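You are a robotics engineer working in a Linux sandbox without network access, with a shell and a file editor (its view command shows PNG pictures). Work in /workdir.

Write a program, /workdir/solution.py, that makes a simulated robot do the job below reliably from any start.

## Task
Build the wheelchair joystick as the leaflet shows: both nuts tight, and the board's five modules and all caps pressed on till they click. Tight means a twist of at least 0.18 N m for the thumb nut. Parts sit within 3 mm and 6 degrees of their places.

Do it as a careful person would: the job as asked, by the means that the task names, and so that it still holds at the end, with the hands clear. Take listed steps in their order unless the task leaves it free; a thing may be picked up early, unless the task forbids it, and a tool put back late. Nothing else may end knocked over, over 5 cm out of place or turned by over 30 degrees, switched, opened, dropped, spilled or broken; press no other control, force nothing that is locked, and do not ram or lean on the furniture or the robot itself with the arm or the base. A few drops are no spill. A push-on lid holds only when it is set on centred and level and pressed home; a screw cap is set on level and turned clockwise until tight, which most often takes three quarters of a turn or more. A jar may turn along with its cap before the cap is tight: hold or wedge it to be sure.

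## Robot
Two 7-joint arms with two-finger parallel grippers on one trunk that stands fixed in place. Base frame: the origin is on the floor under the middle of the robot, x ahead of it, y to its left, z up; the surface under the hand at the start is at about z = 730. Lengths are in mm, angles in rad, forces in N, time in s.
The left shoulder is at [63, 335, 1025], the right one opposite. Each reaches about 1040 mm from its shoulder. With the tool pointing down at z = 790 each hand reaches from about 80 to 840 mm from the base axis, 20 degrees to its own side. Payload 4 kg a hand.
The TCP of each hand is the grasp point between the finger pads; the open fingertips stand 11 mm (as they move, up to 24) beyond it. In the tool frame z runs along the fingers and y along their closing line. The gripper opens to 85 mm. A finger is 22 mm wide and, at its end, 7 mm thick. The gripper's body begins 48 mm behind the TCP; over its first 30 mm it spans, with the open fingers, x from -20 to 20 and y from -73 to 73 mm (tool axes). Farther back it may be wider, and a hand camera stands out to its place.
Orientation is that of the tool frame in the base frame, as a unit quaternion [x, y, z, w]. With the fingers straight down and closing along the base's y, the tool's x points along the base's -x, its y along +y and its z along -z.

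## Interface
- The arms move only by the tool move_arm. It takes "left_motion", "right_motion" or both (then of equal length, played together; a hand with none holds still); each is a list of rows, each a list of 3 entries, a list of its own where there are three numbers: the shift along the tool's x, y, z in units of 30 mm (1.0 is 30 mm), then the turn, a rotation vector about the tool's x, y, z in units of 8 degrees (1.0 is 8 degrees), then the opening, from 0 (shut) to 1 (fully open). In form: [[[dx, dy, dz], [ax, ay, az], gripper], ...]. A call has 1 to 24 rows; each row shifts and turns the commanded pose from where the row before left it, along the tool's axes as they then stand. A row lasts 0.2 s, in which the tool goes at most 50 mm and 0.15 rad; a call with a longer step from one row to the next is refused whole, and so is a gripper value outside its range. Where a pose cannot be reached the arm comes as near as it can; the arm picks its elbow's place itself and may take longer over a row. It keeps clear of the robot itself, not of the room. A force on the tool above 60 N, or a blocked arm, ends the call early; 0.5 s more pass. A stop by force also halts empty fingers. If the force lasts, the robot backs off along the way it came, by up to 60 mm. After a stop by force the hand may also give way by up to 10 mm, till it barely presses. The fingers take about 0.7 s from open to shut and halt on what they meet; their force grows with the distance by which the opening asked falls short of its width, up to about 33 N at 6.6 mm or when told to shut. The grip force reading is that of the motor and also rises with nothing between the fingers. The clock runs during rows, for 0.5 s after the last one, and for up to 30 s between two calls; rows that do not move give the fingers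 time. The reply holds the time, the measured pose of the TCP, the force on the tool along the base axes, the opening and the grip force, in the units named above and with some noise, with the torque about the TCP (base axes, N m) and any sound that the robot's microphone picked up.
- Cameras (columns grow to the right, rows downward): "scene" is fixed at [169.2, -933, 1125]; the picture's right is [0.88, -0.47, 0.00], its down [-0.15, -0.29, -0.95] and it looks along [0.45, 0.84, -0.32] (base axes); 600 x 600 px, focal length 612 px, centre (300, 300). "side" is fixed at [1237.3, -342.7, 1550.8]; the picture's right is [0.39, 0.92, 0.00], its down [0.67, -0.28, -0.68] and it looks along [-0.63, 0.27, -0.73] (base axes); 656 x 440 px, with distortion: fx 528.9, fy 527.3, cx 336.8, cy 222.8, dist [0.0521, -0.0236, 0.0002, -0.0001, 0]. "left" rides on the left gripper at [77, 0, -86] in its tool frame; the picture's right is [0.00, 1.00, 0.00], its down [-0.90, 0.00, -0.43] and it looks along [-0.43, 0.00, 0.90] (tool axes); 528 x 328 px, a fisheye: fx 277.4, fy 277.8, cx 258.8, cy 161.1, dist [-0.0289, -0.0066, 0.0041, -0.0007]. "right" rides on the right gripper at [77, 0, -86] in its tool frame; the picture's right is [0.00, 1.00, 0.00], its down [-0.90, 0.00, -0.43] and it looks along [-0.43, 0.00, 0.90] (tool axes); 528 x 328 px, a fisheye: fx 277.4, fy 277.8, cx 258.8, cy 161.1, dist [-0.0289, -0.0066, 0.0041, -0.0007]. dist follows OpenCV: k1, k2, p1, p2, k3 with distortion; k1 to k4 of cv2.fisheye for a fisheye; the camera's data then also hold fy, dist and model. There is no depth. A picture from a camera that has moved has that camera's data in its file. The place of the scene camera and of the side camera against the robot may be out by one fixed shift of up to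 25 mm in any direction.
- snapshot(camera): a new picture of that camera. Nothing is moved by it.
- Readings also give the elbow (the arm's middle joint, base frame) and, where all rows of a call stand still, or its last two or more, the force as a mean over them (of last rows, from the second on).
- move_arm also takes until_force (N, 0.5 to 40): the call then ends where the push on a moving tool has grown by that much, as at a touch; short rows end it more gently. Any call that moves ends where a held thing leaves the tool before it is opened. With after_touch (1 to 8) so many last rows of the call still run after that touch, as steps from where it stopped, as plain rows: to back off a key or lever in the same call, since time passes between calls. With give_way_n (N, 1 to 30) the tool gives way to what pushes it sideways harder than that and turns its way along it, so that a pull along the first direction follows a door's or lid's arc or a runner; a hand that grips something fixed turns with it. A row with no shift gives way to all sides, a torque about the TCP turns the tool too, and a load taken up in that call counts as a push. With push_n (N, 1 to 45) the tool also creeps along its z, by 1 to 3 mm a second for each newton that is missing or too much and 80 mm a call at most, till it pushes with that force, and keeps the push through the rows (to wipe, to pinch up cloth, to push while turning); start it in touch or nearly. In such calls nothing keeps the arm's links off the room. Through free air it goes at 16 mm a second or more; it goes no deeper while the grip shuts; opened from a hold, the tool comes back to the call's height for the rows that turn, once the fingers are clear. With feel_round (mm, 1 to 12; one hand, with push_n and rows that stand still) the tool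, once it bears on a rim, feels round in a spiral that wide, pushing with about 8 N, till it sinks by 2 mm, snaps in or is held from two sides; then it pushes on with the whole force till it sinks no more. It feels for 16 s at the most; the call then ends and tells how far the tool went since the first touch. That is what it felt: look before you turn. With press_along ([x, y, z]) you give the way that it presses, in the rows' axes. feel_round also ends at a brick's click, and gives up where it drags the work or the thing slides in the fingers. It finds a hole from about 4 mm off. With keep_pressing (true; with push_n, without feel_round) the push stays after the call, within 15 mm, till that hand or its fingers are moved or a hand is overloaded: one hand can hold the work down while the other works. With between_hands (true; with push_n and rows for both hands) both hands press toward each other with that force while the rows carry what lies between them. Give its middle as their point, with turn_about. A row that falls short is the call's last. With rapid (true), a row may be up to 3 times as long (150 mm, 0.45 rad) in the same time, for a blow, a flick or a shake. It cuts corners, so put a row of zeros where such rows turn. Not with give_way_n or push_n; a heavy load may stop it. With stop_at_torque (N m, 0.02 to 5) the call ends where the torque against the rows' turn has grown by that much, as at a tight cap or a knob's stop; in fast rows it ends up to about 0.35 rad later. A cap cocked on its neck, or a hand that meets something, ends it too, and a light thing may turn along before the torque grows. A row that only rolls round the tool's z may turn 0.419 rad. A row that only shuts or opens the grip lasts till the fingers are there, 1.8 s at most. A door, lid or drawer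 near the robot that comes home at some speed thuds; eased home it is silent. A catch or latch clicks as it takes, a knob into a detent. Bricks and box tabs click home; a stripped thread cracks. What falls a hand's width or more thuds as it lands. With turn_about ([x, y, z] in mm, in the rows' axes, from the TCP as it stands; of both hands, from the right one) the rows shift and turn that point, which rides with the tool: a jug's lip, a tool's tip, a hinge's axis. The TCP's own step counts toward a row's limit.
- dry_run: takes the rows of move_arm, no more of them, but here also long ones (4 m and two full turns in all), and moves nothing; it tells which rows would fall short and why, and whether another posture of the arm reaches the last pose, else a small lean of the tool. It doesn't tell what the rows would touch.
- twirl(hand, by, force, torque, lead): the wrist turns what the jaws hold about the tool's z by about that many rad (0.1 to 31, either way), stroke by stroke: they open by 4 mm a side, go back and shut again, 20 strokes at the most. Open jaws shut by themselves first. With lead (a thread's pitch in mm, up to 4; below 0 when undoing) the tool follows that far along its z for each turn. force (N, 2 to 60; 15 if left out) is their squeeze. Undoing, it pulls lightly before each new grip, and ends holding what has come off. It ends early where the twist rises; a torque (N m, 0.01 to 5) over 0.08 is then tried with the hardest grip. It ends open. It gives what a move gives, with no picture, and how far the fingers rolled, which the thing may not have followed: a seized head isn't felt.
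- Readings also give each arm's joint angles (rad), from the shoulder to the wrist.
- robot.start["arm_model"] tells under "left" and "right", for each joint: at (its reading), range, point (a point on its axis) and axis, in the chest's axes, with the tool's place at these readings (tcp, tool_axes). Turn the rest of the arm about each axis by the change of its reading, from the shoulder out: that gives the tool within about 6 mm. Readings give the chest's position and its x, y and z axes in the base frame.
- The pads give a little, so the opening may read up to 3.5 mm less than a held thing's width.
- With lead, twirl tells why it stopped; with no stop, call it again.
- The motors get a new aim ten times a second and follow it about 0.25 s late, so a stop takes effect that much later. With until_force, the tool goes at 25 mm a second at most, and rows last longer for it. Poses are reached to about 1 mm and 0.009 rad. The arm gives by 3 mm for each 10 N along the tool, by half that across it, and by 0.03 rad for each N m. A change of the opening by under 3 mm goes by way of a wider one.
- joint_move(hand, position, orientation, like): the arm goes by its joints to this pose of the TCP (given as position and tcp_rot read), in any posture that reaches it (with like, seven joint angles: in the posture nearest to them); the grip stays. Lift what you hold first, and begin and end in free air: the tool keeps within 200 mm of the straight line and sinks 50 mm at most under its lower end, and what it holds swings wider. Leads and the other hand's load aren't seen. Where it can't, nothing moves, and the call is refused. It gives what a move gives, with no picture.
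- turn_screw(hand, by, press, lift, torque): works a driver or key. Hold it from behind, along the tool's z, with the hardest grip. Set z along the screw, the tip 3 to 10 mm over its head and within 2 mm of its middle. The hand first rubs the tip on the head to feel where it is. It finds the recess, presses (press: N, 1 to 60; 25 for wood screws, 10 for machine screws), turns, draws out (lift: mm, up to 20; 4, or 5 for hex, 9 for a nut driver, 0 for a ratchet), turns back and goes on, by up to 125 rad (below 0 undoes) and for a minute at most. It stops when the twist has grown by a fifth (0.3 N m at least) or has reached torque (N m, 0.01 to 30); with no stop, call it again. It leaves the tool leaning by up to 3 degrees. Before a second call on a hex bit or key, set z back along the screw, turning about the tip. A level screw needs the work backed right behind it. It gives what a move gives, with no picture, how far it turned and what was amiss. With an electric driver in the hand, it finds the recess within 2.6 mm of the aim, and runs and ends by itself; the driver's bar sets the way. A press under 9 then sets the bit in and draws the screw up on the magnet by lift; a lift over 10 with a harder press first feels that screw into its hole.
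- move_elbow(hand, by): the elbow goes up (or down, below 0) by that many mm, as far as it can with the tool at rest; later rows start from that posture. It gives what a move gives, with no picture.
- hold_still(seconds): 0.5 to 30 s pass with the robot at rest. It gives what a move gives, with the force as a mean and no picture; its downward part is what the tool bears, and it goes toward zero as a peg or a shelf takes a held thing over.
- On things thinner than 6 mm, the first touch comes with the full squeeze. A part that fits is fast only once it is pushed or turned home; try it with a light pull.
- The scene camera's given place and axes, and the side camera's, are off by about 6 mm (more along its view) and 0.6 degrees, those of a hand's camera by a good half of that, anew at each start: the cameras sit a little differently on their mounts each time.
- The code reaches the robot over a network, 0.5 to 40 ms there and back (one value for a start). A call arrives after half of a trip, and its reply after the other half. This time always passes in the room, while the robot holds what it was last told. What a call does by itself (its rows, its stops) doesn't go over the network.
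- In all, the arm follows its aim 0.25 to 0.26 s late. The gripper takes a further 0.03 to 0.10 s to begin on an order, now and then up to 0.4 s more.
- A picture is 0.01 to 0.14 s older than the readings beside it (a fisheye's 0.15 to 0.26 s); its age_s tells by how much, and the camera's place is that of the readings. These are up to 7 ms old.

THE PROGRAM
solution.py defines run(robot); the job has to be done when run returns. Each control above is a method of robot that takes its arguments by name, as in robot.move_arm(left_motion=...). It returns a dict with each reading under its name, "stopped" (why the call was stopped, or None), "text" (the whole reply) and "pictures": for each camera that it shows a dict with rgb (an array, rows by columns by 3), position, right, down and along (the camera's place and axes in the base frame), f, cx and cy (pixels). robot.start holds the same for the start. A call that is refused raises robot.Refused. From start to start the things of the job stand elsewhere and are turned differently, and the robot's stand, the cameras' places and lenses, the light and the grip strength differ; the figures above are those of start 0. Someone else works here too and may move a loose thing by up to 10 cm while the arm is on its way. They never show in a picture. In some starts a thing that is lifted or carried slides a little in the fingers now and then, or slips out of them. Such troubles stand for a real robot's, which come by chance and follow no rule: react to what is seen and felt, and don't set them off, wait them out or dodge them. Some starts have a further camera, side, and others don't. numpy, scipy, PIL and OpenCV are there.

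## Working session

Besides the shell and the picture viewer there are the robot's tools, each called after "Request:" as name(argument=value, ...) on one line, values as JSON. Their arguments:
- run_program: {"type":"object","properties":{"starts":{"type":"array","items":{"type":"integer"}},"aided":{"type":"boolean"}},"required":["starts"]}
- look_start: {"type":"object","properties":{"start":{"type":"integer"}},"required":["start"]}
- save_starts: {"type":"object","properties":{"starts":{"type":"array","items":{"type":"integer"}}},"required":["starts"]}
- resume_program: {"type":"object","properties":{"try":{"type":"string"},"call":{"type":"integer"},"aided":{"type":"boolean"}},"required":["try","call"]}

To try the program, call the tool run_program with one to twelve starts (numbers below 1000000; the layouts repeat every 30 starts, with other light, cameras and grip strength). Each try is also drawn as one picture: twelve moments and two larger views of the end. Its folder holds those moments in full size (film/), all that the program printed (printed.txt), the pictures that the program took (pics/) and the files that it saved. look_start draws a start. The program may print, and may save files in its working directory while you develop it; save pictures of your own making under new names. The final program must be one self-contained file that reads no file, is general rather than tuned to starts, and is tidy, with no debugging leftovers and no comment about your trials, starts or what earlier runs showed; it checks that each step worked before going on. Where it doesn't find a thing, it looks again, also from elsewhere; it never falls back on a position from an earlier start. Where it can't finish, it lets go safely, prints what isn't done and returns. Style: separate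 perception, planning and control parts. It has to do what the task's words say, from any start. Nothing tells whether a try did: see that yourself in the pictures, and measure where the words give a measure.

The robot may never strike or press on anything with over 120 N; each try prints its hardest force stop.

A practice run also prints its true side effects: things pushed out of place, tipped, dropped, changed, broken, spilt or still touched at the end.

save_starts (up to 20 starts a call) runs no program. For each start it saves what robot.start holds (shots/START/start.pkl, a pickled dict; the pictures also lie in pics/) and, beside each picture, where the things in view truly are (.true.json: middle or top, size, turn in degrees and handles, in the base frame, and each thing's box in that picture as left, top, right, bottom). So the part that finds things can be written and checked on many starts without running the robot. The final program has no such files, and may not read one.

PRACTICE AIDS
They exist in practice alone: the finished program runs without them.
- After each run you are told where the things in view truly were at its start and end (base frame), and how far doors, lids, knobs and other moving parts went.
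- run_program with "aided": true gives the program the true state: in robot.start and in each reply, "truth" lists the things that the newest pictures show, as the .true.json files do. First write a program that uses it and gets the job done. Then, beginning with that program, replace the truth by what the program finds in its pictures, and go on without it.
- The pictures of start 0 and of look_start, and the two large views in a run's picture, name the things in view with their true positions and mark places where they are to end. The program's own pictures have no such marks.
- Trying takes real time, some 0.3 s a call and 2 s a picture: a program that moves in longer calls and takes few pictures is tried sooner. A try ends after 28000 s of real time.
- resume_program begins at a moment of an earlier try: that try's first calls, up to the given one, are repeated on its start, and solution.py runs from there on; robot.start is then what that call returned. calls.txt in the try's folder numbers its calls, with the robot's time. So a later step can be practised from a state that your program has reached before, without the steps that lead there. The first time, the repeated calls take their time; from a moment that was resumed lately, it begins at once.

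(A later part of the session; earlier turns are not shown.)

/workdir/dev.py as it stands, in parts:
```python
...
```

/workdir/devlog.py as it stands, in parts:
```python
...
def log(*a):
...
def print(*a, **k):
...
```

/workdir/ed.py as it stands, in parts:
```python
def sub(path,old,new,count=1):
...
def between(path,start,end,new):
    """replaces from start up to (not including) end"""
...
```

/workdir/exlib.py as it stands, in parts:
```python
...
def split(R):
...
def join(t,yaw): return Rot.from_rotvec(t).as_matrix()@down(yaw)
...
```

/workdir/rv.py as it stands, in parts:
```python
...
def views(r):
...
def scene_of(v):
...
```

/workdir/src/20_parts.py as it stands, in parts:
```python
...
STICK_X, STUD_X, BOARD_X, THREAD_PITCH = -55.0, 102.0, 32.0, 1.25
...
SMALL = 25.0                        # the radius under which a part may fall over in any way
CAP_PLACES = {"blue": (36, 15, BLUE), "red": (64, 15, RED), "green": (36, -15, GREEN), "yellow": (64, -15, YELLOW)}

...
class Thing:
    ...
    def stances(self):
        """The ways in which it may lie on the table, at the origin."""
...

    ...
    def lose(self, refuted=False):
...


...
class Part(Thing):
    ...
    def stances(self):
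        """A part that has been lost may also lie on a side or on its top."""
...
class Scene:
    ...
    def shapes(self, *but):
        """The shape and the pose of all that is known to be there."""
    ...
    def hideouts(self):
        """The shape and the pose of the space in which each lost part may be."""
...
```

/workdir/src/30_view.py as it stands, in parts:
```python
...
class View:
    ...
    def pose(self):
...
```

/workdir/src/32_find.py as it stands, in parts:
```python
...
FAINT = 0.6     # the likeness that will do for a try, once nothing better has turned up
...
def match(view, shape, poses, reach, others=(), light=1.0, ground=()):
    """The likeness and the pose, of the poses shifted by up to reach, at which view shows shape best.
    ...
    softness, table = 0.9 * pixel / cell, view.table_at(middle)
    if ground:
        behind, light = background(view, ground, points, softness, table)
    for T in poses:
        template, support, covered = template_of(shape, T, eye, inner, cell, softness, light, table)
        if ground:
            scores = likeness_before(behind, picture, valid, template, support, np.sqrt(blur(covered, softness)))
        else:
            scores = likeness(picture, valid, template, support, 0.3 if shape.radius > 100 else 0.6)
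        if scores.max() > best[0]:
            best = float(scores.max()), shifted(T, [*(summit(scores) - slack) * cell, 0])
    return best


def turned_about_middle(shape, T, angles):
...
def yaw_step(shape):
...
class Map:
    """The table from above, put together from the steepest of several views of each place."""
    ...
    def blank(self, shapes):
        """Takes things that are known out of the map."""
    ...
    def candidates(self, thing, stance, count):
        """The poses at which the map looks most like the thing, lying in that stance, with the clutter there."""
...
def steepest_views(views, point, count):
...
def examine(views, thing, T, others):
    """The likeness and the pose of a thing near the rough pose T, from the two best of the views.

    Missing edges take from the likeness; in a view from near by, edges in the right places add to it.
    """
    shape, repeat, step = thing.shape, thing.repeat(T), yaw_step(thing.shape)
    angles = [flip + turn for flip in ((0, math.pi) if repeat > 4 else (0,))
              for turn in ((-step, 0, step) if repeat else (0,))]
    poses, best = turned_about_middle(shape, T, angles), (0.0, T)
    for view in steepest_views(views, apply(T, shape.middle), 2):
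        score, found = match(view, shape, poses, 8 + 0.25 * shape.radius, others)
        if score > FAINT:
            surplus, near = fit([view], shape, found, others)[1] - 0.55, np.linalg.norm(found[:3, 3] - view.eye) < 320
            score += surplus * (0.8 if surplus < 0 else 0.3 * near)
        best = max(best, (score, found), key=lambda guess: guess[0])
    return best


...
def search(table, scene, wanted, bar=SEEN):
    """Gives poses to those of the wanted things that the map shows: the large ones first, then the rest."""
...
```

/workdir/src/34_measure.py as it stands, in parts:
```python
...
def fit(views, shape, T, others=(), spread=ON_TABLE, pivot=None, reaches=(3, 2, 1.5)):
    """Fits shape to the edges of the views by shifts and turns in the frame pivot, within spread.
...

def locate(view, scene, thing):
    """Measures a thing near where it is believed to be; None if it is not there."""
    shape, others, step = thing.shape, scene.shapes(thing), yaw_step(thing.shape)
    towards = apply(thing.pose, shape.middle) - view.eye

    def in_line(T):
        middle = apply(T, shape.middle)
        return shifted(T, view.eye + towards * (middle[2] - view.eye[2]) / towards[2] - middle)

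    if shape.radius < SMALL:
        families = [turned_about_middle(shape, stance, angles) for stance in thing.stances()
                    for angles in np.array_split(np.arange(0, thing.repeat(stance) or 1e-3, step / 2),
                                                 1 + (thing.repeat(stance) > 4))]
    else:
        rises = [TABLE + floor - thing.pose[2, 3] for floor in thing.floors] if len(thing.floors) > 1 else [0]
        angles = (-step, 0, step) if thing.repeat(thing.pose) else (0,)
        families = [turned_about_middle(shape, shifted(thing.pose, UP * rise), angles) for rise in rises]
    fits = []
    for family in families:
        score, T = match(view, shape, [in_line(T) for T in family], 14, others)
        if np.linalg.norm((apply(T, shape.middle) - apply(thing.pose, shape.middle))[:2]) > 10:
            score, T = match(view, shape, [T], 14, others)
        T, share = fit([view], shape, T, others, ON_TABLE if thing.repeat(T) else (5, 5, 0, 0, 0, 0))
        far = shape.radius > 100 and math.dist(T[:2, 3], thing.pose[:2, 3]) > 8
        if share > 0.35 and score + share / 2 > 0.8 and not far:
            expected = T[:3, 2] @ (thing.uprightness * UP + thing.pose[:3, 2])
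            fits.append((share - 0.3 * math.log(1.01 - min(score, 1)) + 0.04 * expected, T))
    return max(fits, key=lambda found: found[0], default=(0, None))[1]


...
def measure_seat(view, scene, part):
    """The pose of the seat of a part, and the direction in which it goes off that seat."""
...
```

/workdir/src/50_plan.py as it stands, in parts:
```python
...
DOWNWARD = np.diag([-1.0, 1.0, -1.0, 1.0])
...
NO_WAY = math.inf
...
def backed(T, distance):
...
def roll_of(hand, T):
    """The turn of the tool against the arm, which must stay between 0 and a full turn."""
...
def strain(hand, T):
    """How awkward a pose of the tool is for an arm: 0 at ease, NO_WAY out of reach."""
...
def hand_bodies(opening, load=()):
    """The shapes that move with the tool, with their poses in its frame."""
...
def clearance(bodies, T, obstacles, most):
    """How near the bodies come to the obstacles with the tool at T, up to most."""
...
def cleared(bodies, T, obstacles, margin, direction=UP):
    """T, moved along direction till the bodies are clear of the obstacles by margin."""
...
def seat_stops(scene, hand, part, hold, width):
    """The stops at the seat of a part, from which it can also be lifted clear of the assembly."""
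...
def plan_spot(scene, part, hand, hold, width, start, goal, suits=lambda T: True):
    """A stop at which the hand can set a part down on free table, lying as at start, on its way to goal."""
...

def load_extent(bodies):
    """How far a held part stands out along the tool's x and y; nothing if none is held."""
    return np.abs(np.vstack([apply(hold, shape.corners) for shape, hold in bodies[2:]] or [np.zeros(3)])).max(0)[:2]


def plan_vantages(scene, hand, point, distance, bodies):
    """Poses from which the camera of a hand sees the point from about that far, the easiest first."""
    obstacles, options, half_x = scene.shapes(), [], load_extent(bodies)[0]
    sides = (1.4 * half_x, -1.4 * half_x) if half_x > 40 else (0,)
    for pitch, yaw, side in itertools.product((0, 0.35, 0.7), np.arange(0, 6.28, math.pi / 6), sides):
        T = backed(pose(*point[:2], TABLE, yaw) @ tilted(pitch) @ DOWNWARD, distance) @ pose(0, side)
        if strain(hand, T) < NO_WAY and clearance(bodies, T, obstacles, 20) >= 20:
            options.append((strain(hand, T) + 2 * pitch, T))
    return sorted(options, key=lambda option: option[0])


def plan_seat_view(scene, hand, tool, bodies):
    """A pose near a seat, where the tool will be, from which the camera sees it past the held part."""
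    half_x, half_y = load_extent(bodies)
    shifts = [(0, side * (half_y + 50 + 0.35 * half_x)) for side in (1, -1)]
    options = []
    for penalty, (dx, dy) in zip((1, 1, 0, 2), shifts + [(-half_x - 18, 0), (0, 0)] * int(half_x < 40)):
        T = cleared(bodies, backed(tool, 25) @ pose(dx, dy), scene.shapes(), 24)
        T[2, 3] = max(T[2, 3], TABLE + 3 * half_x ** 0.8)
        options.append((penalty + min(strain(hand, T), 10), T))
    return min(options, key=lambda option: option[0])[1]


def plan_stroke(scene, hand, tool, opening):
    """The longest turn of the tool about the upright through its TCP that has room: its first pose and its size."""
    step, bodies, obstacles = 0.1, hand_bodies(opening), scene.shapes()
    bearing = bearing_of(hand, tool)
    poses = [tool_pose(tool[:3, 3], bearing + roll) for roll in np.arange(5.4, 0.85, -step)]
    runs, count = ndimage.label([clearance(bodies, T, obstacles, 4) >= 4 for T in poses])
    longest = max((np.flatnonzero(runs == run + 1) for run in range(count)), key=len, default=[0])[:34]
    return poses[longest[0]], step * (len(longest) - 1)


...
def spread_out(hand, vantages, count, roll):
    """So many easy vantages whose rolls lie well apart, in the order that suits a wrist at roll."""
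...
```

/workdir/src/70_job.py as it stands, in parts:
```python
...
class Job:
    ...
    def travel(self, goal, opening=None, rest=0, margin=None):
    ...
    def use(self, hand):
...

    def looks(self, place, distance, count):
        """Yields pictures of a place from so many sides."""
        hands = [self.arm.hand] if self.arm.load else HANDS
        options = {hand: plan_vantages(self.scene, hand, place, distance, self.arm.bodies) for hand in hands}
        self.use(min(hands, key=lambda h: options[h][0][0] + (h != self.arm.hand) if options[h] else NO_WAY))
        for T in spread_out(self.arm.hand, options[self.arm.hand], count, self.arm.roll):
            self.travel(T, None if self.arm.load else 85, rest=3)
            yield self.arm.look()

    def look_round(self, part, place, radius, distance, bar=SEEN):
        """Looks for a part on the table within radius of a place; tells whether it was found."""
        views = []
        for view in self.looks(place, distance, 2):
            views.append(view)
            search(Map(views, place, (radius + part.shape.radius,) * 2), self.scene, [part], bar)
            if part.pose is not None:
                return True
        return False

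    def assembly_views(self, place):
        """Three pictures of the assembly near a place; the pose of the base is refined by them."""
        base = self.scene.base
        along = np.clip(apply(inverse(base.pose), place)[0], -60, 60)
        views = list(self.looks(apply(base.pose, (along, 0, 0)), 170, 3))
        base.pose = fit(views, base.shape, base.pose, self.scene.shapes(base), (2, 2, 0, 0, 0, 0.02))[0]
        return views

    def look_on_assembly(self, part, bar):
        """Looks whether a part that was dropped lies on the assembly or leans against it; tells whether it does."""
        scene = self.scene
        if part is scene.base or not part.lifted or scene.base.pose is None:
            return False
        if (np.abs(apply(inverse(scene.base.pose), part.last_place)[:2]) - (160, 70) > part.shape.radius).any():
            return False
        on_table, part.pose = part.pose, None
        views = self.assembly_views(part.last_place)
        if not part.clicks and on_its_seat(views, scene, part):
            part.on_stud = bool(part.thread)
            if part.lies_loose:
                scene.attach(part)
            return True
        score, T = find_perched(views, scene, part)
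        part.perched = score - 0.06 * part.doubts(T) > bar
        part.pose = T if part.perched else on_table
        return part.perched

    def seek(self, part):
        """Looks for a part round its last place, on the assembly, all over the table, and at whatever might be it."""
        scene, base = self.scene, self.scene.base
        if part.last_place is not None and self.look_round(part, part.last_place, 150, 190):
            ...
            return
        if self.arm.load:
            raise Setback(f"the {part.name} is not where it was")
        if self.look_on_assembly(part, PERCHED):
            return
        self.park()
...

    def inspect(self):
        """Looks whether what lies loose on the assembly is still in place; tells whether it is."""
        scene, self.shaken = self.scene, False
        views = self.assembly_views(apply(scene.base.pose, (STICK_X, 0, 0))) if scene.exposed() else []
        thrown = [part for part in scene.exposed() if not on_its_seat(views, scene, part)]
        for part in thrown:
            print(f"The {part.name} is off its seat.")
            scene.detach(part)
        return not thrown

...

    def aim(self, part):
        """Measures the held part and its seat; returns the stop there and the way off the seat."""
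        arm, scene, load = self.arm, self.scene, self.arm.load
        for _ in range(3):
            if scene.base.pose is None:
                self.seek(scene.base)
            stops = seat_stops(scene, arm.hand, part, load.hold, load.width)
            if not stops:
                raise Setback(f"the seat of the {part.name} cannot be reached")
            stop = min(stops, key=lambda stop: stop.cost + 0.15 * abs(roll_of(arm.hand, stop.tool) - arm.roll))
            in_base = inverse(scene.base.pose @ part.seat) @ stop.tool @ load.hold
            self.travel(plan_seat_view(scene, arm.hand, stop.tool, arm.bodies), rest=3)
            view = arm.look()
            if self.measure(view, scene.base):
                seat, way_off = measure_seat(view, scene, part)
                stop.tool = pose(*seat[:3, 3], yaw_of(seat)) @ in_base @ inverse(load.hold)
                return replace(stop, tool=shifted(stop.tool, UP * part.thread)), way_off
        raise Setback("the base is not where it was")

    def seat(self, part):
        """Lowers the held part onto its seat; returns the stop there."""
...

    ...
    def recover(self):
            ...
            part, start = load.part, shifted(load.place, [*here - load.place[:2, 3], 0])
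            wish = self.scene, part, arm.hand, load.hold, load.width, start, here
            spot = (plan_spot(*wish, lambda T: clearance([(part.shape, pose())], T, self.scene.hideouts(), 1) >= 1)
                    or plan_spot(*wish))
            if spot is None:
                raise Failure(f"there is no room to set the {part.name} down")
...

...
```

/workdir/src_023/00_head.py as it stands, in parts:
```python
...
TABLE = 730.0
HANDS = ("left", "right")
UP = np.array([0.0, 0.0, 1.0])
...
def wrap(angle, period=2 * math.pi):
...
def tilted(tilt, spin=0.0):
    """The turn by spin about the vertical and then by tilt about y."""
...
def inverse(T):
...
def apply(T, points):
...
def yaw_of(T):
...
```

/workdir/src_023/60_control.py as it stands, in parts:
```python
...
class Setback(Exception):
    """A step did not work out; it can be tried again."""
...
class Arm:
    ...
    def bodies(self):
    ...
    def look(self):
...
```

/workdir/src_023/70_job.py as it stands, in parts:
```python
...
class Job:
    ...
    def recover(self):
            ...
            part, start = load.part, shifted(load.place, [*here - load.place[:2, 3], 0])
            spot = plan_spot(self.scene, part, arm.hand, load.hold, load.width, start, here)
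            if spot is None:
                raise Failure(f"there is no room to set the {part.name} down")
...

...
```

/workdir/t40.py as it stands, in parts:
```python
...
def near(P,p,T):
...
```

View /workdir/tmp/a.png

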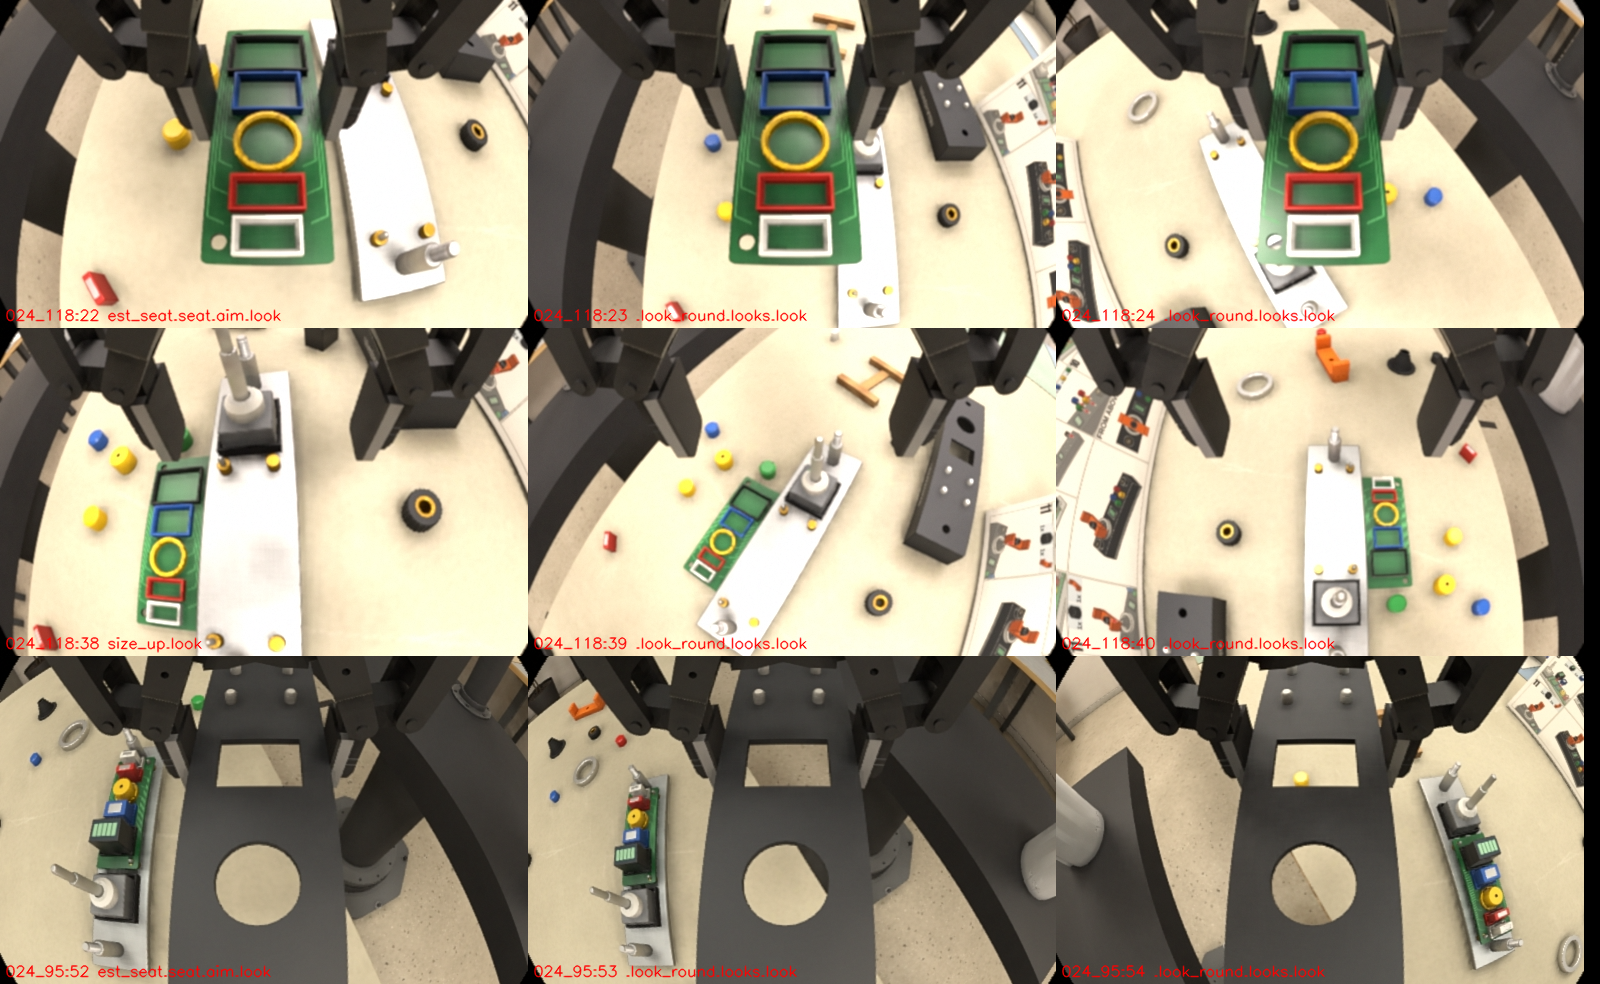

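```bash
cd /workdir; export OMP_NUM_THREADS=1 OPENBLAS_NUM_THREADS=1; cat > t62.py <<'EOF'
exec(open('rv.py').read().split("if __name__")[0])
rng=np.random.default_rng(1)
def track(view, shape, T, others):
    guesses = [match(view, shape, [turned], 40, others) for turned in turned_about_middle(shape, T, np.linspace(-0.2, 0.2, 9))]
    out=[]
    for s0, T in sorted(guesses, key=lambda guess: -guess[0])[:3]:
        s,T = match(view, shape, [T], 14, others)
        F,share=fit([view], shape, T, others, (8,8,0,0,0,0.2), reaches=(8, 5, 3, 2, 1.5))
        out.append((share,s,F))
    return out
res=[]
for r in sys.argv[1:]:
    V=views(r)
    idx=[v.i for v in V[:-1] if v.name.endswith(('aim.look','fit.look')) and v.raw['belief']['base'] is not None and V[v.i+1].raw['belief']['base'] is not None]
    pick=[i for i in idx if V[i].raw['load'] and V[i].raw['load'][0] in ('cover','circuit board')]+list(rng.choice(idx,4,replace=False))
    for i in pick:
        v=V[i]; sc=scene_of(v); true=V[i+1].raw['belief']['base']
        a=rng.uniform(0,6.28); d=rng.uniform(8,32); B=true@pose(d*math.cos(a),d*math.sin(a),0,rng.uniform(-0.15,0.15))
        t=time.time(); out=track(v,sc.base.shape,B,sc.shapes(sc.base)); t=time.time()-t
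        sh=fit([v],sc.base.shape,true,sc.shapes(sc.base))[1]
        print(r,i,v.name[-9:],v.raw['load'] and v.raw['load'][0],len(v.raw['fitted']),'true share %.2f score %.2f |'%(sh,match(v,sc.base.shape,[true],3,sc.shapes(sc.base))[0]),' '.join('(%.2f %.2f err %.0f)'%(s,sc_,math.dist(F[:2,3],true[:2,3])+100*abs(wrap(yaw_of(F)-yaw_of(true)))) for s,sc_,F in sorted(out,key=lambda o:-o[0])),'%.1fs'%t,flush=True)
EOF
(python3 t62.py 021_118 021_98 019_60 019_83 > tmp/o1.txt & python3 t62.py 021_91 019_62 019_79 021_115 > tmp/o2.txt; wait); cat tmp/o1.txt tmp/o2.txt
```

```text
021_118 22 .aim.look circuit board 2 true share 0.55 score 0.56 | (0.54 0.50 err 0) (0.54 0.52 err 0) (0.54 0.51 err 0) 2.0s
021_118 57 .aim.look cover 8 true share 0.69 score 0.89 | (0.70 0.84 err 0) (0.70 0.82 err 0) (0.70 0.86 err 0) 2.5s
021_118 82 fit.look None 14 true share 0.85 score 0.94 | (0.85 0.89 err 0) (0.85 0.89 err 0) (0.85 0.94 err 0) 3.6s
021_118 61 .aim.look first thumb nut 9 true share 0.67 score 0.97 | (0.67 0.91 err 0) (0.67 0.95 err 0) (0.66 0.93 err 0) 1.9s
021_118 103 .aim.look handle cap 18 true share 0.77 score 0.93 | (0.78 0.89 err 0) (0.78 0.92 err 0) (0.78 0.86 err 0) 4.0s
021_118 57 .aim.look cover 8 true share 0.69 score 0.89 | (0.70 0.82 err 0) (0.70 0.86 err 0) (0.69 0.87 err 0) 2.5s
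021_98 22 .aim.look circuit board 2 true share 0.59 score 0.87 | (0.60 0.85 err 0) (0.60 0.82 err 0) (0.60 0.71 err 0) 1.6s
021_98 46 .aim.look cover 8 true share 0.75 score 0.90 | (0.75 0.81 err 0) (0.75 0.87 err 0) (0.75 0.82 err 0) 3.0s
021_98 81 fit.look None 17 true share 0.74 score 0.93 | (0.75 0.83 err 0) (0.75 0.92 err 0) (0.74 0.89 err 0) 3.0s
021_98 47 fit.look None 9 true share 0.65 score 0.96 | (0.66 0.93 err 0) (0.66 0.91 err 0) (0.66 0.96 err 0) 2.4s
021_98 90 .aim.look handle cap 18 true share 0.71 score 0.93 | (0.72 0.91 err 0) (0.71 0.90 err 0) (0.63 0.84 err 1) 4.4s
021_98 22 .aim.look circuit board 2 true share 0.59 score 0.87 | (0.60 0.75 err 0) (0.60 0.83 err 0) (0.60 0.82 err 0) 1.2s
019_60 26 .aim.look circuit board 2 true share 0.63 score 0.72 | (0.64 0.61 err 0) (0.63 0.69 err 0) (0.62 0.61 err 0) 1.6s
019_60 65 .aim.look cover 8 true share 0.71 score 0.85 | (0.71 0.80 err 0) (0.71 0.80 err 0) (0.71 0.84 err 0) 2.7s
019_60 89 .aim.look yellow cap 14 true share 0.78 score 0.94 | (0.79 0.90 err 0) (0.79 0.93 err 0) (0.78 0.93 err 0) 2.3s
019_60 96 fit.look None 16 true share 0.75 score 0.95 | (0.75 0.89 err 0) (0.75 0.93 err 0) (0.74 0.93 err 0) 2.9s
019_60 39 fit.look None 5 true share 0.75 score 0.91 | (0.76 0.83 err 0) (0.75 0.91 err 0) (0.75 0.82 err 0) 2.2s
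019_60 55 .aim.look display 6 true share 0.77 score 0.92 | (0.78 0.84 err 0) (0.78 0.91 err 0) (0.77 0.84 err 0) 1.8s
019_83 22 .aim.look circuit board 2 true share 0.49 score 0.81 | (0.53 0.74 err 3) (0.53 0.79 err 3) (0.52 0.77 err 3) 1.5s
019_83 55 .aim.look cover 8 true share 0.73 score 0.89 | (0.73 0.78 err 0) (0.73 0.87 err 0) (0.73 0.85 err 0) 3.2s
019_83 96 fit.look None 19 true share 0.57 score 0.91 | (0.58 0.85 err 0) (0.58 0.84 err 0) (0.57 0.91 err 0) 4.4s
019_83 92 fit.look None 18 true share 0.57 score 0.92 | (0.57 0.89 err 0) (0.57 0.89 err 0) (0.52 0.82 err 1) 3.8s
019_83 34 .aim.look radio module 5 true share 0.71 score 0.90 | (0.72 0.86 err 0) (0.72 0.83 err 0) (0.69 0.83 err 1) 1.5s
019_83 56 fit.look None 9 true share 0.69 score 0.95 | (0.69 0.93 err 0) (0.69 0.94 err 0) (0.69 0.89 err 0) 2.1s
021_91 24 .aim.look circuit board 2 true share 0.53 score 0.88 | (0.53 0.78 err 0) (0.53 0.82 err 0) (0.53 0.80 err 0) 1.4s
021_91 58 .aim.look cover 8 true share 0.81 score 0.90 | (0.81 0.82 err 0) (0.81 0.79 err 0) (0.81 0.86 err 0) 2.4s
021_91 81 fit.look None 14 true share 0.74 score 0.94 | (0.75 0.94 err 0) (0.75 0.88 err 0) (0.75 0.89 err 0) 3.4s
021_91 62 .aim.look first thumb nut 9 true share 0.78 score 0.97 | (0.78 0.97 err 0) (0.78 0.95 err 0) (0.78 0.97 err 0) 1.8s
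021_91 100 .aim.look handle cap 18 true share 0.74 score 0.94 | (0.75 0.88 err 0) (0.75 0.92 err 0) (0.75 0.86 err 0) 3.8s
021_91 58 .aim.look cover 8 true share 0.81 score 0.90 | (0.81 0.84 err 0) (0.81 0.80 err 0) (0.81 0.87 err 0) 2.3s
019_62 29 .aim.look circuit board 2 true share 0.65 score 0.75 | (0.65 0.66 err 0) (0.65 0.67 err 0) (0.62 0.60 err 1) 1.8s
019_62 15 fit.look None 1 true share 0.92 score 0.75 | (0.92 0.50 err 0) (0.92 0.47 err 0) (0.92 0.65 err 0) 1.9s
019_62 22 .aim.look centring cone 1 true share 0.81 score 0.54 | (0.81 0.45 err 0) (0.81 0.44 err 0) (0.81 0.53 err 0) 1.7s
019_62 23 fit.look None 2 true share 0.79 score 0.83 | (0.79 0.60 err 0) (0.79 0.77 err 0) (0.79 0.70 err 0) 1.6s
019_62 14 .aim.look stick unit 0 true share 0.88 score 0.56 | (0.88 0.29 err 0) (0.88 0.44 err 0) (0.87 0.51 err 0) 1.3s
019_79 22 .aim.look circuit board 2 true share 0.55 score 0.58 | (0.62 0.54 err 4) (0.61 0.47 err 4) (0.61 0.48 err 4) 1.3s
019_79 48 .aim.look cover 8 true share 0.81 score 0.86 | (0.81 0.82 err 0) (0.81 0.84 err 0) (0.81 0.81 err 0) 2.6s
019_79 80 .aim.look gaiter ring 16 true share 0.78 score 0.95 | (0.78 0.91 err 0) (0.77 0.91 err 0) (0.77 0.95 err 0) 3.8s
019_79 72 .aim.look yellow cap 14 true share 0.85 score 0.95 | (0.85 0.91 err 0) (0.85 0.93 err 0) (0.84 0.94 err 0) 2.4s
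019_79 61 fit.look None 12 true share 0.79 score 0.96 | (0.79 0.95 err 0) (0.79 0.92 err 0) (0.79 0.93 err 0) 2.4s
019_79 48 .aim.look cover 8 true share 0.81 score 0.86 | (0.81 0.80 err 0) (0.81 0.84 err 0) (0.81 0.80 err 0) 2.1s
021_115 22 .aim.look circuit board 2 true share 0.64 score 0.82 | (0.65 0.77 err 0) (0.64 0.82 err 0) (0.63 0.72 err 0) 1.3s
021_115 52 .aim.look cover 8 true share 0.71 score 0.90 | (0.72 0.83 err 0) (0.71 0.83 err 0) (0.71 0.87 err 0) 2.5s
021_115 37 fit.look None 5 true share 0.71 score 0.92 | (0.71 0.78 err 0) (0.71 0.87 err 0) (0.71 0.86 err 0) 2.0s
021_115 96 fit.look None 19 true share 0.79 score 0.92 | (0.79 0.87 err 0) (0.79 0.92 err 0) (0.79 0.85 err 0) 5.1s
021_115 80 .aim.look gaiter 15 true share 0.82 score 0.93 | (0.82 0.87 err 0) (0.82 0.92 err 0) (0.82 0.92 err 0) 2.1s
021_115 65 fit.look None 12 true share 0.77 score 0.95 | (0.78 0.92 err 0) (0.78 0.89 err 0) (0.78 0.93 err 0) 2.6s
```

```bash
cd /workdir; export OMP_NUM_THREADS=1 OPENBLAS_NUM_THREADS=1; python3 - <<'EOF'
import re,glob,collections,math
import numpy as np
D=collections.defaultdict(list)
for r in sorted(glob.glob('runs/01[89]*/log.txt')+glob.glob('runs/02[14]*/log.txt')):
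    L=open(r).read().splitlines(); prev=None
    for i,l in enumerate(L):
        m=re.search(r'locate base \[(\S+) (\S+) \S+ yaw (\S+) .*moved \[(\S+) (\S+)\]',l)
        if m:
            cur=tuple(map(float,m.groups()))
            if 'measure_seat' in L[i+1] and prev:
                part=re.search(r'measure_seat (.*?) off',L[i+1])[1]
                D[part].append((math.hypot(cur[3],cur[4]),abs((cur[2]-prev[2]+180)%360-180),r[5:-8]))
            prev=cur
for p,v in D.items():
    a=np.array([x[:2] for x in v]); print('%-18s n%d shift med %.1f p90 %.1f  yaw med %.1f p90 %.1f'%(p,len(v),np.median(a[:,0]),np.percentile(a[:,0],90),np.median(a[:,1]),np.percentile(a[:,1],90)),[(round(x[0],1),round(x[1],1),x[2]) for x in v if x[0]>2.2 or x[1]>1.2][:6])
EOF
grep -B1 -A14 "measure_seat circuit" runs/019_start79/log.txt runs/019_start83/log.txt | cut -c20-200 | grep -v travel
```

```text
stick unit         n5 shift med 0.7 p90 1.5  yaw med 30.0 p90 30.5 [(0.1, 29.1, '018_start60'), (1.2, 30.3, '018_start77'), (1.6, 29.6, '018_start78'), (0.7, 30.0, '019_start60'), (0.4, 30.6, '024_start77')]
centring cone      n36 shift med 0.3 p90 0.7  yaw med 0.1 p90 0.5 []
circuit board      n35 shift med 0.6 p90 1.1  yaw med 0.1 p90 0.4 []
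buzzer             n33 shift med 0.4 p90 0.9  yaw med 0.2 p90 0.4 []
fuse               n32 shift med 0.3 p90 0.8  yaw med 0.1 p90 0.3 []
radio module       n32 shift med 0.3 p90 0.9  yaw med 0.1 p90 0.4 []
display            n32 shift med 0.4 p90 0.8  yaw med 0.1 p90 0.5 []
relay              n32 shift med 0.3 p90 0.6  yaw med 0.1 p90 0.5 []
cover              n31 shift med 0.4 p90 1.3  yaw med 0.1 p90 0.4 []
first thumb nut    n31 shift med 0.6 p90 0.9  yaw med 0.1 p90 0.4 [(2.8, 0.2, '024_start95')]
second thumb nut   n32 shift med 0.9 p90 1.5  yaw med 0.2 p90 0.8 [(2.9, 0.8, '018_start78'), (2.1, 5.3, '021_start100')]
blue cap           n29 shift med 0.7 p90 1.2  yaw med 0.1 p90 0.4 [(2.9, 0.1, '018_start78')]
red cap            n29 shift med 0.5 p90 0.8  yaw med 0.2 p90 0.4 []
green cap          n29 shift med 0.4 p90 0.7  yaw med 0.1 p90 0.4 []
yellow cap         n28 shift med 0.4 p90 0.9  yaw med 0.2 p90 0.5 []
gaiter             n29 shift med 0.6 p90 1.3  yaw med 0.2 p90 0.5 [(2.4, 0.7, '019_start66')]
gaiter ring        n27 shift med 0.5 p90 1.1  yaw med 0.1 p90 0.4 []
handle             n29 shift med 0.4 p90 1.4  yaw med 0.1 p90 0.3 [(2.8, 0.2, '018_start78')]
handle cap         n27 shift med 0.3 p90 0.6  yaw med 0.1 p90 0.2 []
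g.txt-   > locate base [466.7 79.1 730.0] yaw 5.7 lean 0.0 moved [-0.3 0.7]  cpu 0.4
g.txt:   > measure_seat circuit board off [0.00 0.00 0.00] [498.6 82.3 748.2] yaw 5.7 lean 0.0 cpu 0.0
g.txt-#80 t179 l fit.seat.advance.<genexpr> r4 until_force=4 p[497.5 81.1 816.7] e[-1.0 -1.1 0.3] y-3.04 w45.9 F[-0.2 0.2 -0.8] Tz0.02  
g.txt-#81 t180 l fit.seat.settle.move.<genexpr> r3  p[499.1 83.0 816.6] e[0.6 0.8 0.2] y-3.04 w45.9 F[0.1 0.3 -0.2] Tz0.01  
g.txt-#82 t181 l fit.seat.settle.move.<genexpr> r3  p[497.9 82.7 816.8] e[-0.6 0.5 0.4] y-3.04 w45.9 F[0.4 0.1 -0.5] Tz0.00  
g.txt-#83 t186 l fit.seat.lower.advance.<genexpr> r19 until_force=2.5 p[498.4 81.9 773.3] e[-0.1 -0.3 2.3] y-3.04 w45.9 F[0.3 0.3 -1.4] Tz0.03 STOP stopped in row 19 (left hand): th
g.txt-#84 t188 l fit.seat.lower.push.advance.<genexpr> r11 until_force=5 p[498.1 82.3 767.0] e[-0.3 0.4 6.0] y-3.04 w45.9 F[-0.7 1.4 1.2] Tz0.02 STOP stopped in row 10 (left hand): 
g.txt-#85 t189 l fit.let_go.set_opening.<genexpr> r2  p[498.1 82.3 767.0] e[-0.3 0.4 6.0] y-3.04 w60.1 F[-0.2 0.3 0.1] Tz-0.05  
g.txt-#86 t191 l fit.withdraw.move.<genexpr> r6  p[498.4 81.4 825.5] e[0.3 -0.9 -1.5] y-3.04 w60.1 F[-0.3 0.2 0.1] Tz-0.01  
g.txt-#87 t191 PIC 23 left fit.look
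g.txt-   > locate base [466.6 78.7 730.0] yaw 5.9 lean 0.0 moved [-0.1 -0.3]  cpu 0.5
g.txt-   > measure_fitted circuit board [-0.0 0.0 -0.0] yaw -0.1 lean 0.0 cpu 0.1
g.txt-*** Fitted the circuit board.
g.txt-   > plan_transfer buzzer left cost 1.8 open 34.0 ferry to [448 163] cpu 3.7

g.txt-   > locate base [563.4 22.1 730.0] yaw -87.9 lean 0.0 moved [-0.2 0.3]  cpu 0.4
g.txt:   > measure_seat circuit board off [0.00 0.00 0.00] [564.6 -9.9 748.2] yaw -87.9 lean 0.0 cpu 0.0
g.txt-#80 t182 l fit.seat.advance.<genexpr> r4 until_force=4 p[565.1 -8.6 815.0] e[0.5 1.3 -0.6] y1.60 w46.0 F[-0.3 0.4 0.6] Tz0.05  
g.txt-#81 t183 l fit.seat.settle.move.<genexpr> r3  p[564.9 -11.0 816.0] e[0.3 -1.1 0.4] y1.61 w46.0 F[-0.3 -0.1 0.2] Tz-0.01  
g.txt-#82 t184 l fit.seat.settle.move.<genexpr> r3  p[564.4 -9.8 816.0] e[-0.2 0.1 0.4] y1.60 w46.0 F[0.1 0.0 -0.1] Tz0.01  
g.txt-#83 t188 l fit.seat.lower.advance.<genexpr> r19 until_force=2.5 p[564.1 -9.7 770.6] e[-0.5 0.2 0.4] y1.60 w46.0 F[-0.2 0.0 -0.2] Tz0.02  
g.txt-#84 t190 l fit.seat.lower.advance.<genexpr> r8 until_force=2 p[564.6 -9.5 766.7] e[-0.0 0.4 5.5] y1.60 w46.0 F[0.2 -0.7 0.7] Tz0.05 STOP stopped in row 6 (left hand): the forc
g.txt-#85 t191 l fit.let_go.set_opening.<genexpr> r2  p[564.7 -9.4 766.8] e[0.1 0.5 5.6] y1.60 w60.7 F[-0.2 -0.1 0.1] Tz0.01  
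g.txt-#86 t193 l fit.withdraw.move.<genexpr> r7  p[564.9 -9.5 826.5] e[0.2 -0.3 -0.3] y1.60 w60.7 F[0.1 0.3 0.0] Tz0.01  
g.txt-#87 t193 PIC 23 left fit.look
g.txt-   > locate base [563.2 22.0 730.0] yaw -87.8 lean 0.0 moved [-0.2 -0.0]  cpu 0.5
g.txt-   > measure_fitted circuit board [-0.1 0.1 -0.0] yaw -0.2 lean 0.0 cpu 0.1
g.txt-*** Fitted the circuit board.
g.txt-   > plan_transfer buzzer left cost 0.0 open 34.0  cpu 1.8
```

```bash
cd /workdir; export OMP_NUM_THREADS=1 OPENBLAS_NUM_THREADS=1; cat > t63.py <<'EOF'
exec(open('rv.py').read().split("if __name__")[0])
for a in sys.argv[1:]:
    r,idx,place=a.split(':'); V=views(r); W=[V[int(i)] for i in idx.split(',')]; sc=scene_of(W[-1]); b=sc.base; b.pose=None
    place=np.array([*map(float,place.split(',')),730]); table=Map(W,place,(150+b.shape.radius,)*2); known=sc.shapes(); table.blank(known); print(a)
    for T,cl in table.candidates(b,b.stances()[0],5):
        shape=b.shape; step=yaw_step(shape); poses=turned_about_middle(shape,T,[f+t for f in (0,math.pi) for t in (-step,0,step)]); s=''
        for v in steepest_views(W,apply(T,shape.middle),2):
            sc_,F=match(v,shape,poses,8+0.25*shape.radius,known); s+=' | v%d %.2f %s %.0f edges %.2f'%(v.i,sc_,F[:2,3].round(),math.degrees(yaw_of(F)),fit([v],shape,F,known)[1])
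        print('  cand',T[:2,3].round(),round(math.degrees(yaw_of(T))),'clutter %.2f'%cl,s)
EOF
python3 t63.py 024_118:39,40:515,-60 024_118:23,24:515,-60 024_95:53,54:503,45; grep -n "look_round.looks.look" -A2 runs/024_start63/log.txt | grep -B2 "base" | cut -c1-150
```

```text
024_118:39,40:515,-60
  cand [502. -60.] -89 clutter 0.04  | v40 0.29 [504. -59.] -89 edges 0.92 | v39 0.59 [503. -60.] -89 edges 0.83
  cand [465. -45.] -128 clutter 0.08  | v40 0.36 [492.  -1.] 55 edges 0.16 | v39 0.38 [471. -50.] -128 edges 0.22
  cand [508.  50.] 86 clutter 0.12  | v39 0.52 [508.  50.] 86 edges 0.45
  cand [572.  30.] 0 clutter 0.10  | v40 0.40 [575.  32.] 3 edges 0.17 | v39 0.40 [562.  -2.] -3 edges 0.16
  cand [565.   0.] -29 clutter 0.10  | v40 0.32 [565.  -3.] -32 edges 0.18 | v39 0.39 [552. -29.] -29 edges 0.23
024_118:23,24:515,-60
  cand [515. -60.] -89 clutter 0.03  | v24 0.61 [515. -60.] -89 edges 0.79 | v23 0.78 [515. -61.] -89 edges 0.77
  cand [ 515. -122.] 90 clutter 0.13  | v23 0.51 [ 515. -123.] 90 edges 0.38 | v24 0.59 [ 515. -122.] 90 edges 0.34
  cand [515.  50.] 90 clutter 0.11  | v24 0.58 [515.  50.] 90 edges 0.57
  cand [515. -30.] -89 clutter 0.09  | v23 0.71 [515. -56.] -89 edges 0.39
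  cand [ 515. -168.] -89 clutter 0.14  | v23 0.52 [ 515. -130.] 91 edges 0.18
024_95:53,54:503,45
  cand [508.  42.] -106 clutter 0.00  | v54 0.86 [503.  45.] -109 edges 0.77 | v53 0.88 [503.  45.] -109 edges 0.77
  cand [266. 192.] -124 clutter -0.00  | v53 0.51 [239. 149.] -124 edges 0.07 | v54 0.17 [222. 153.] 53 edges 0.08
  cand [530.  95.] -76 clutter 0.15  | v53 0.48 [487.  51.] -79 edges 0.21 | v54 0.50 [487.  51.] -79 edges 0.21
  cand [530. 120.] -106 clutter 0.17  | v53 0.43 [526. 112.] -109 edges 0.27 | v54 0.47 [513.  76.] -109 edges 0.31
  cand [466. -58.] 60 clutter 0.24  | v54 0.45 [460. -55.] 63 edges 0.30 | v53 0.46 [459. -57.] 63 edges 0.27
161:#115 t249 PIC 31 right seat.aim.seek.look_round.looks.look
162-   > search 
163-        base [654.5 -45.2 730.0] yaw -93.6 lean 0.0 TRUE joystick base [654 -46] z730 yaw -92 tilt 0 cpu 5.3
--
472:#330 t683 PIC 73 right seat.aim.seek.look_round.looks.look
473-   > search 
474-        base None  cpu 6.2
--
477:#333 t696 PIC 74 right seat.aim.seek.look_round.looks.look
478-   > search 
479-        base None  cpu 6.8
--
489:#342 t733 PIC 75 right seek.look_round.looks.look
490-   > search 
491-        base None  cpu 5.7
--
493:#344 t744 PIC 76 right seek.look_round.looks.look
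494-   > search 
495-        base [653.7 -45.3 730.0] yaw -90.7 lean 0.0 TRUE joystick base [654 -46] z730 yaw -92 tilt 0 cpu 7.1
--
1018:#719 t1553 PIC 131 left seat.aim.seek.look_round.looks.look
1019-   > search 
1020-        base [654.4 -41.4 730.0] yaw -93.6 lean 0.0 TRUE joystick base [654 -42] z730 yaw -93 tilt 0 cpu 9.4
```

```bash
cd /workdir; export OMP_NUM_THREADS=1 OPENBLAS_NUM_THREADS=1; grep -n "radius > 100\|radius > 60\|radius < 40" src/*.py; cat > e1.py <<'EOF'
from ed import *
# no search with a load any more
between('50_plan.py','def load_extent','def plan_stroke','''def plan_vantages(scene, hand, point, distance, bodies):
    """Poses from which the camera of a hand sees the point from about that far, the easiest first."""
    obstacles, options = scene.shapes(), []
    for pitch, yaw in itertools.product((0, 0.35, 0.7), np.arange(0, 6.28, math.pi / 6)):
        T = backed(pose(*point[:2], TABLE, yaw) @ tilted(pitch) @ DOWNWARD, distance)
        if strain(hand, T) < NO_WAY and clearance(bodies, T, obstacles, 20) >= 20:
            options.append((strain(hand, T) + 2 * pitch, T))
    return sorted(options, key=lambda option: option[0])


def plan_seat_view(scene, hand, tool, bodies):
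    """A pose near a seat, where the tool will be, from which the camera sees it past the held part."""
    shape, hold = bodies[-1]
    half_x, half_y = np.abs(apply(hold, shape.corners)).max(0)[:2]
    shifts = [(0, side * (half_y + 50 + 0.35 * half_x)) for side in (1, -1)]
    options = []
    for penalty, (dx, dy) in zip((1, 1, 0, 2), shifts + [(-half_x - 18, 0), (0, 0)] * int(half_x < 40)):
        T = cleared(bodies, backed(tool, 25) @ pose(dx, dy), scene.shapes(), 24)
        T[2, 3] = max(T[2, 3], TABLE + 3 * half_x ** 0.8)
        options.append((penalty + min(strain(hand, T), 10), T))
    return min(options, key=lambda option: option[0])[1]


''')
sub('70_job.py','''            wish = self.scene, part, arm.hand, load.hold, load.width, start, here
            spot = (plan_spot(*wish, lambda T: clearance([(part.shape, pose())], T, self.scene.hideouts(), 1) >= 1)
                    or plan_spot(*wish))
''','''            spot = plan_spot(self.scene, part, arm.hand, load.hold, load.width, start, here)
''')
between('70_job.py','    def looks(self','    def look_round','''    def looks(self, place, distance, count):
        """Yields pictures of a place from so many sides."""
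        options = {hand: plan_vantages(self.scene, hand, place, distance, hand_bodies(85)) for hand in HANDS}
        self.use(min(HANDS, key=lambda h: options[h][0][0] + (h != self.arm.hand) if options[h] else NO_WAY))
        for T in spread_out(self.arm.hand, options[self.arm.hand], count, self.arm.roll):
            self.travel(T, 85, rest=3)
            yield self.arm.look()

''')
between('70_job.py','    def assembly_views','    def look_on_assembly','''    def assembly_views(self, place):
        """Three pictures of the assembly near a place, and whether they show the base; its pose is refined by them."""
        base = self.scene.base
        along = np.clip(apply(inverse(base.pose), place)[0], -60, 60)
        views = list(self.looks(apply(base.pose, (along, 0, 0)), 170, 3))
        starts = [base.pose] + [T for view in views if (T := track_base(view, self.scene)) is not None]
        base.pose, share = max((fit(views, base.shape, T, self.scene.shapes(base), (2, 2, 0, 0, 0, 0.02))
                                for T in starts), key=lambda found: found[1])
        return views, share > 0.4

''')
sub('70_job.py','''        views = self.assembly_views(part.last_place)
''','''        views, _ = self.assembly_views(part.last_place)
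''')
sub('70_job.py','''        if self.arm.load:
            raise Setback(f"the {part.name} is not where it was")
''','')
between('70_job.py','    def inspect(self)','        thrown = [','''    def inspect(self):
        """Looks whether the base, and what lies loose on it, is still in place; tells whether it is."""
        scene = self.scene
        views, seen = self.assembly_views(apply(scene.base.pose, (STICK_X, 0, 0)))
        if not seen:
            scene.base.lose(refuted=True)
            return False
        self.shaken = False
''')
between('70_job.py','    def aim(self','    def seat(self','''    def aim(self, part):
        """Measures the seat of the held part; returns the stop there and the way off the seat."""
        arm, scene, load = self.arm, self.scene, self.arm.load
        stops = seat_stops(scene, arm.hand, part, load.hold, load.width)
        if not stops:
            raise Setback(f"the seat of the {part.name} cannot be reached")
        stop = min(stops, key=lambda stop: stop.cost + 0.15 * abs(roll_of(arm.hand, stop.tool) - arm.roll))
        on_seat = inverse(scene.base.pose @ part.seat) @ stop.tool
        self.travel(plan_seat_view(scene, arm.hand, stop.tool, arm.bodies), rest=3)
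        view = arm.look()
        found = locate(view, scene, scene.base)
        if found is None:
            self.shaken = True
            raise Setback("the base is not where it was")
        scene.base.pose = found
        seat, way_off = measure_seat(view, scene, part)
        return replace(stop, tool=pose(*seat[:3, 3] + UP * part.thread, yaw_of(seat)) @ on_seat), way_off

''')
sub('34_measure.py','''def locate(view, scene, thing):
''','''def track_base(view, scene):
    """The pose of the base, which may have been pushed some way; None if the view does not show it well."""
    shape, others = scene.base.shape, scene.shapes(scene.base)
    _, T = match(view, shape, turned_about_middle(shape, scene.base.pose, np.linspace(-0.2, 0.2, 9)), 40, others)
    _, T = match(view, shape, turned_about_middle(shape, T, (-0.025, 0, 0.025)), 14, others)
    T, share = fit([view], shape, T, others, reaches=(5, 3, 2, 1.5))
    return T if share > 0.47 else None


def locate(view, scene, thing):
''')
sub('34_measure.py','''        far = shape.radius > 100 and math.dist''','''        far = shape.radius > LARGE and math.dist''')
sub('34_measure.py','''    return max(fits, key=lambda found: found[0], default=(0, None))[1]
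''','''    if not fits:
        return track_base(view, scene) if thing is scene.base else None
    return max(fits, key=lambda found: found[0])[1]
''')
sub('32_find.py','0.3 if shape.radius > 100 else 0.6','0.3 if shape.radius > LARGE else 0.6')
sub('32_find.py','''    Missing edges take from the likeness; in a view from near by, edges in the right places add to it.
''','''    Missing edges take from the likeness; edges in the right places add to it, if the thing is large or near.
''')
sub('32_find.py','''    poses, best = turned_about_middle(shape, T, angles), (0.0, T)
''','''    poses, best, large = turned_about_middle(shape, T, angles), (0.0, T), shape.radius > LARGE
''')
sub('32_find.py','''        if score > FAINT:
''','''        if score > FAINT - 0.15 * large:
''')
sub('32_find.py','(0.8 if surplus < 0 else 0.3 * near)','(0.8 if surplus < 0 or large else 0.3 * near)')
sub('20_parts.py','''CAP_PLACES =''','''LARGE = 100.0                       # the radius from which a part seldom fits into a close view
CAP_PLACES =''')
EOF
python3 e1.py; cat > t62.py <<'EOF'
exec(open('rv.py').read().split("if __name__")[0])
rng=np.random.default_rng(2)
for r in sys.argv[1:]:
    V=views(r)
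    idx=[v.i for v in V[:-1] if v.name.endswith(('aim.look','fit.look')) and v.raw['belief']['base'] is not None and V[v.i+1].raw['belief']['base'] is not None]
    pick=[i for i in idx if V[i].raw['load'] and V[i].raw['load'][0] in ('cover','circuit board','stick unit')]+list(rng.choice(idx,3,replace=False))
    for i in pick:
        v=V[i]; sc=scene_of(v); true=V[i+1].raw['belief']['base']; s=''
        for d in (6,12,22,35,70,100):
            a=rng.uniform(0,6.28); sc.base.pose=true@pose(d*math.cos(a),d*math.sin(a),0,rng.uniform(-0.15,0.15)*min(1,d/20))
            F=locate(v,sc,sc.base); s+=' %6s'%('-' if F is None else '%.1f'%(math.dist(F[:2,3],true[:2,3])+100*abs(wrap(yaw_of(F)-yaw_of(true)))))
        print('%s %3d %-16s %2d'%(r,i,v.raw['load'] and v.raw['load'][0],len(v.raw['fitted'])),s,flush=True)
EOF
(python3 t62.py 021_118 019_60 019_83 > tmp/o1.txt & python3 t62.py 021_91 019_62 019_79 > tmp/o2.txt; wait); cat tmp/o1.txt tmp/o2.txt
```

```text
src/20_parts.py:192:        if self.shape.radius > 60:
src/32_find.py:97:            scores = likeness(picture, valid, template, support, 0.3 if shape.radius > 100 else 0.6)
src/32_find.py:221:    small = [thing for thing in wanted if thing.shape.radius < 40]
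src/34_measure.py:162:        far = shape.radius > 100 and math.dist(T[:2, 3], thing.pose[:2, 3]) > 8
021_118  14 stick unit        0     0.1    0.1    0.1    0.1    2.6      -
021_118  22 circuit board     2     0.2    0.0    3.4    0.0      -      -
021_118  57 cover             8     0.1    0.0    0.0    0.0    0.0      -
021_118  31 None              5     0.0    0.0    0.0    0.0      -      -
021_118  22 circuit board     2     3.2    0.0    0.0    0.1    3.4      -
021_118  89 gaiter           15     0.0    0.0    0.0    0.0      -      -
019_60  16 stick unit        0     0.3    0.0    0.0    0.0    0.1      -
019_60  26 circuit board     2     0.0    0.0    0.0    0.0      -      -
019_60  65 cover             8     0.0    0.0    0.0    0.0    0.0      -
019_60  90 None             15     0.0    0.0    0.0    0.0      -      -
019_60  70 None             10     0.2    0.1    0.1    0.1    0.1      -
019_60  33 None              4     0.0    0.0    0.0    0.0      -      -
019_83  14 stick unit        0     0.0    0.0    0.0    0.0    0.0      -
019_83  22 circuit board     2     2.8    2.6    2.3    0.0      -      -
019_83  55 cover             8     0.0    0.0    0.0    0.0      -      -
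019_83  22 circuit board     2     2.6    2.6    2.6    0.1      -      -
019_83  92 None             18     0.5    0.0    0.0    0.0    0.0      -
019_83  23 None              3     0.1    0.0    0.0    0.0      -      -
021_91  14 stick unit        0     0.1    0.0    0.0    0.0    0.1      -
021_91  24 circuit board     2     2.3    0.3    0.0    0.0    7.9      -
021_91  58 cover             8     0.0    0.0    0.0    0.0    0.0      -
021_91  35 None              5     0.0    0.0    0.0    0.0      -      -
021_91  24 circuit board     2     0.1    0.0    0.0    1.6      -      -
021_91  88 gaiter           15     0.0    0.0    0.0    0.0      -      -
019_62  14 stick unit        0     0.1    0.0    0.0    0.0      -      -
019_62  29 circuit board     2     0.2    0.0    0.0    0.0      -      -
019_62  22 centring cone     1     0.0    0.0    0.0    0.0      -      -
019_62  29 circuit board     2     1.1    0.5    0.2    0.6      -      -
019_62  14 stick unit        0     0.3    0.0    0.0    0.0      -      -
019_79  14 stick unit        0     0.1    0.1    0.0    0.1    5.0      -
019_79  22 circuit board     2     4.1    4.1    4.2    4.1      -      -
019_79  48 cover             8     0.0    0.0    0.0    0.0      -      -
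019_79  60 blue cap         11     0.0    0.0    0.0    0.0      -      -
019_79  52 first thumb nut   9     0.6    0.3    0.3    0.3      -      -
019_79  29 None              4     0.0    0.0    0.0    0.0    0.0      -
```

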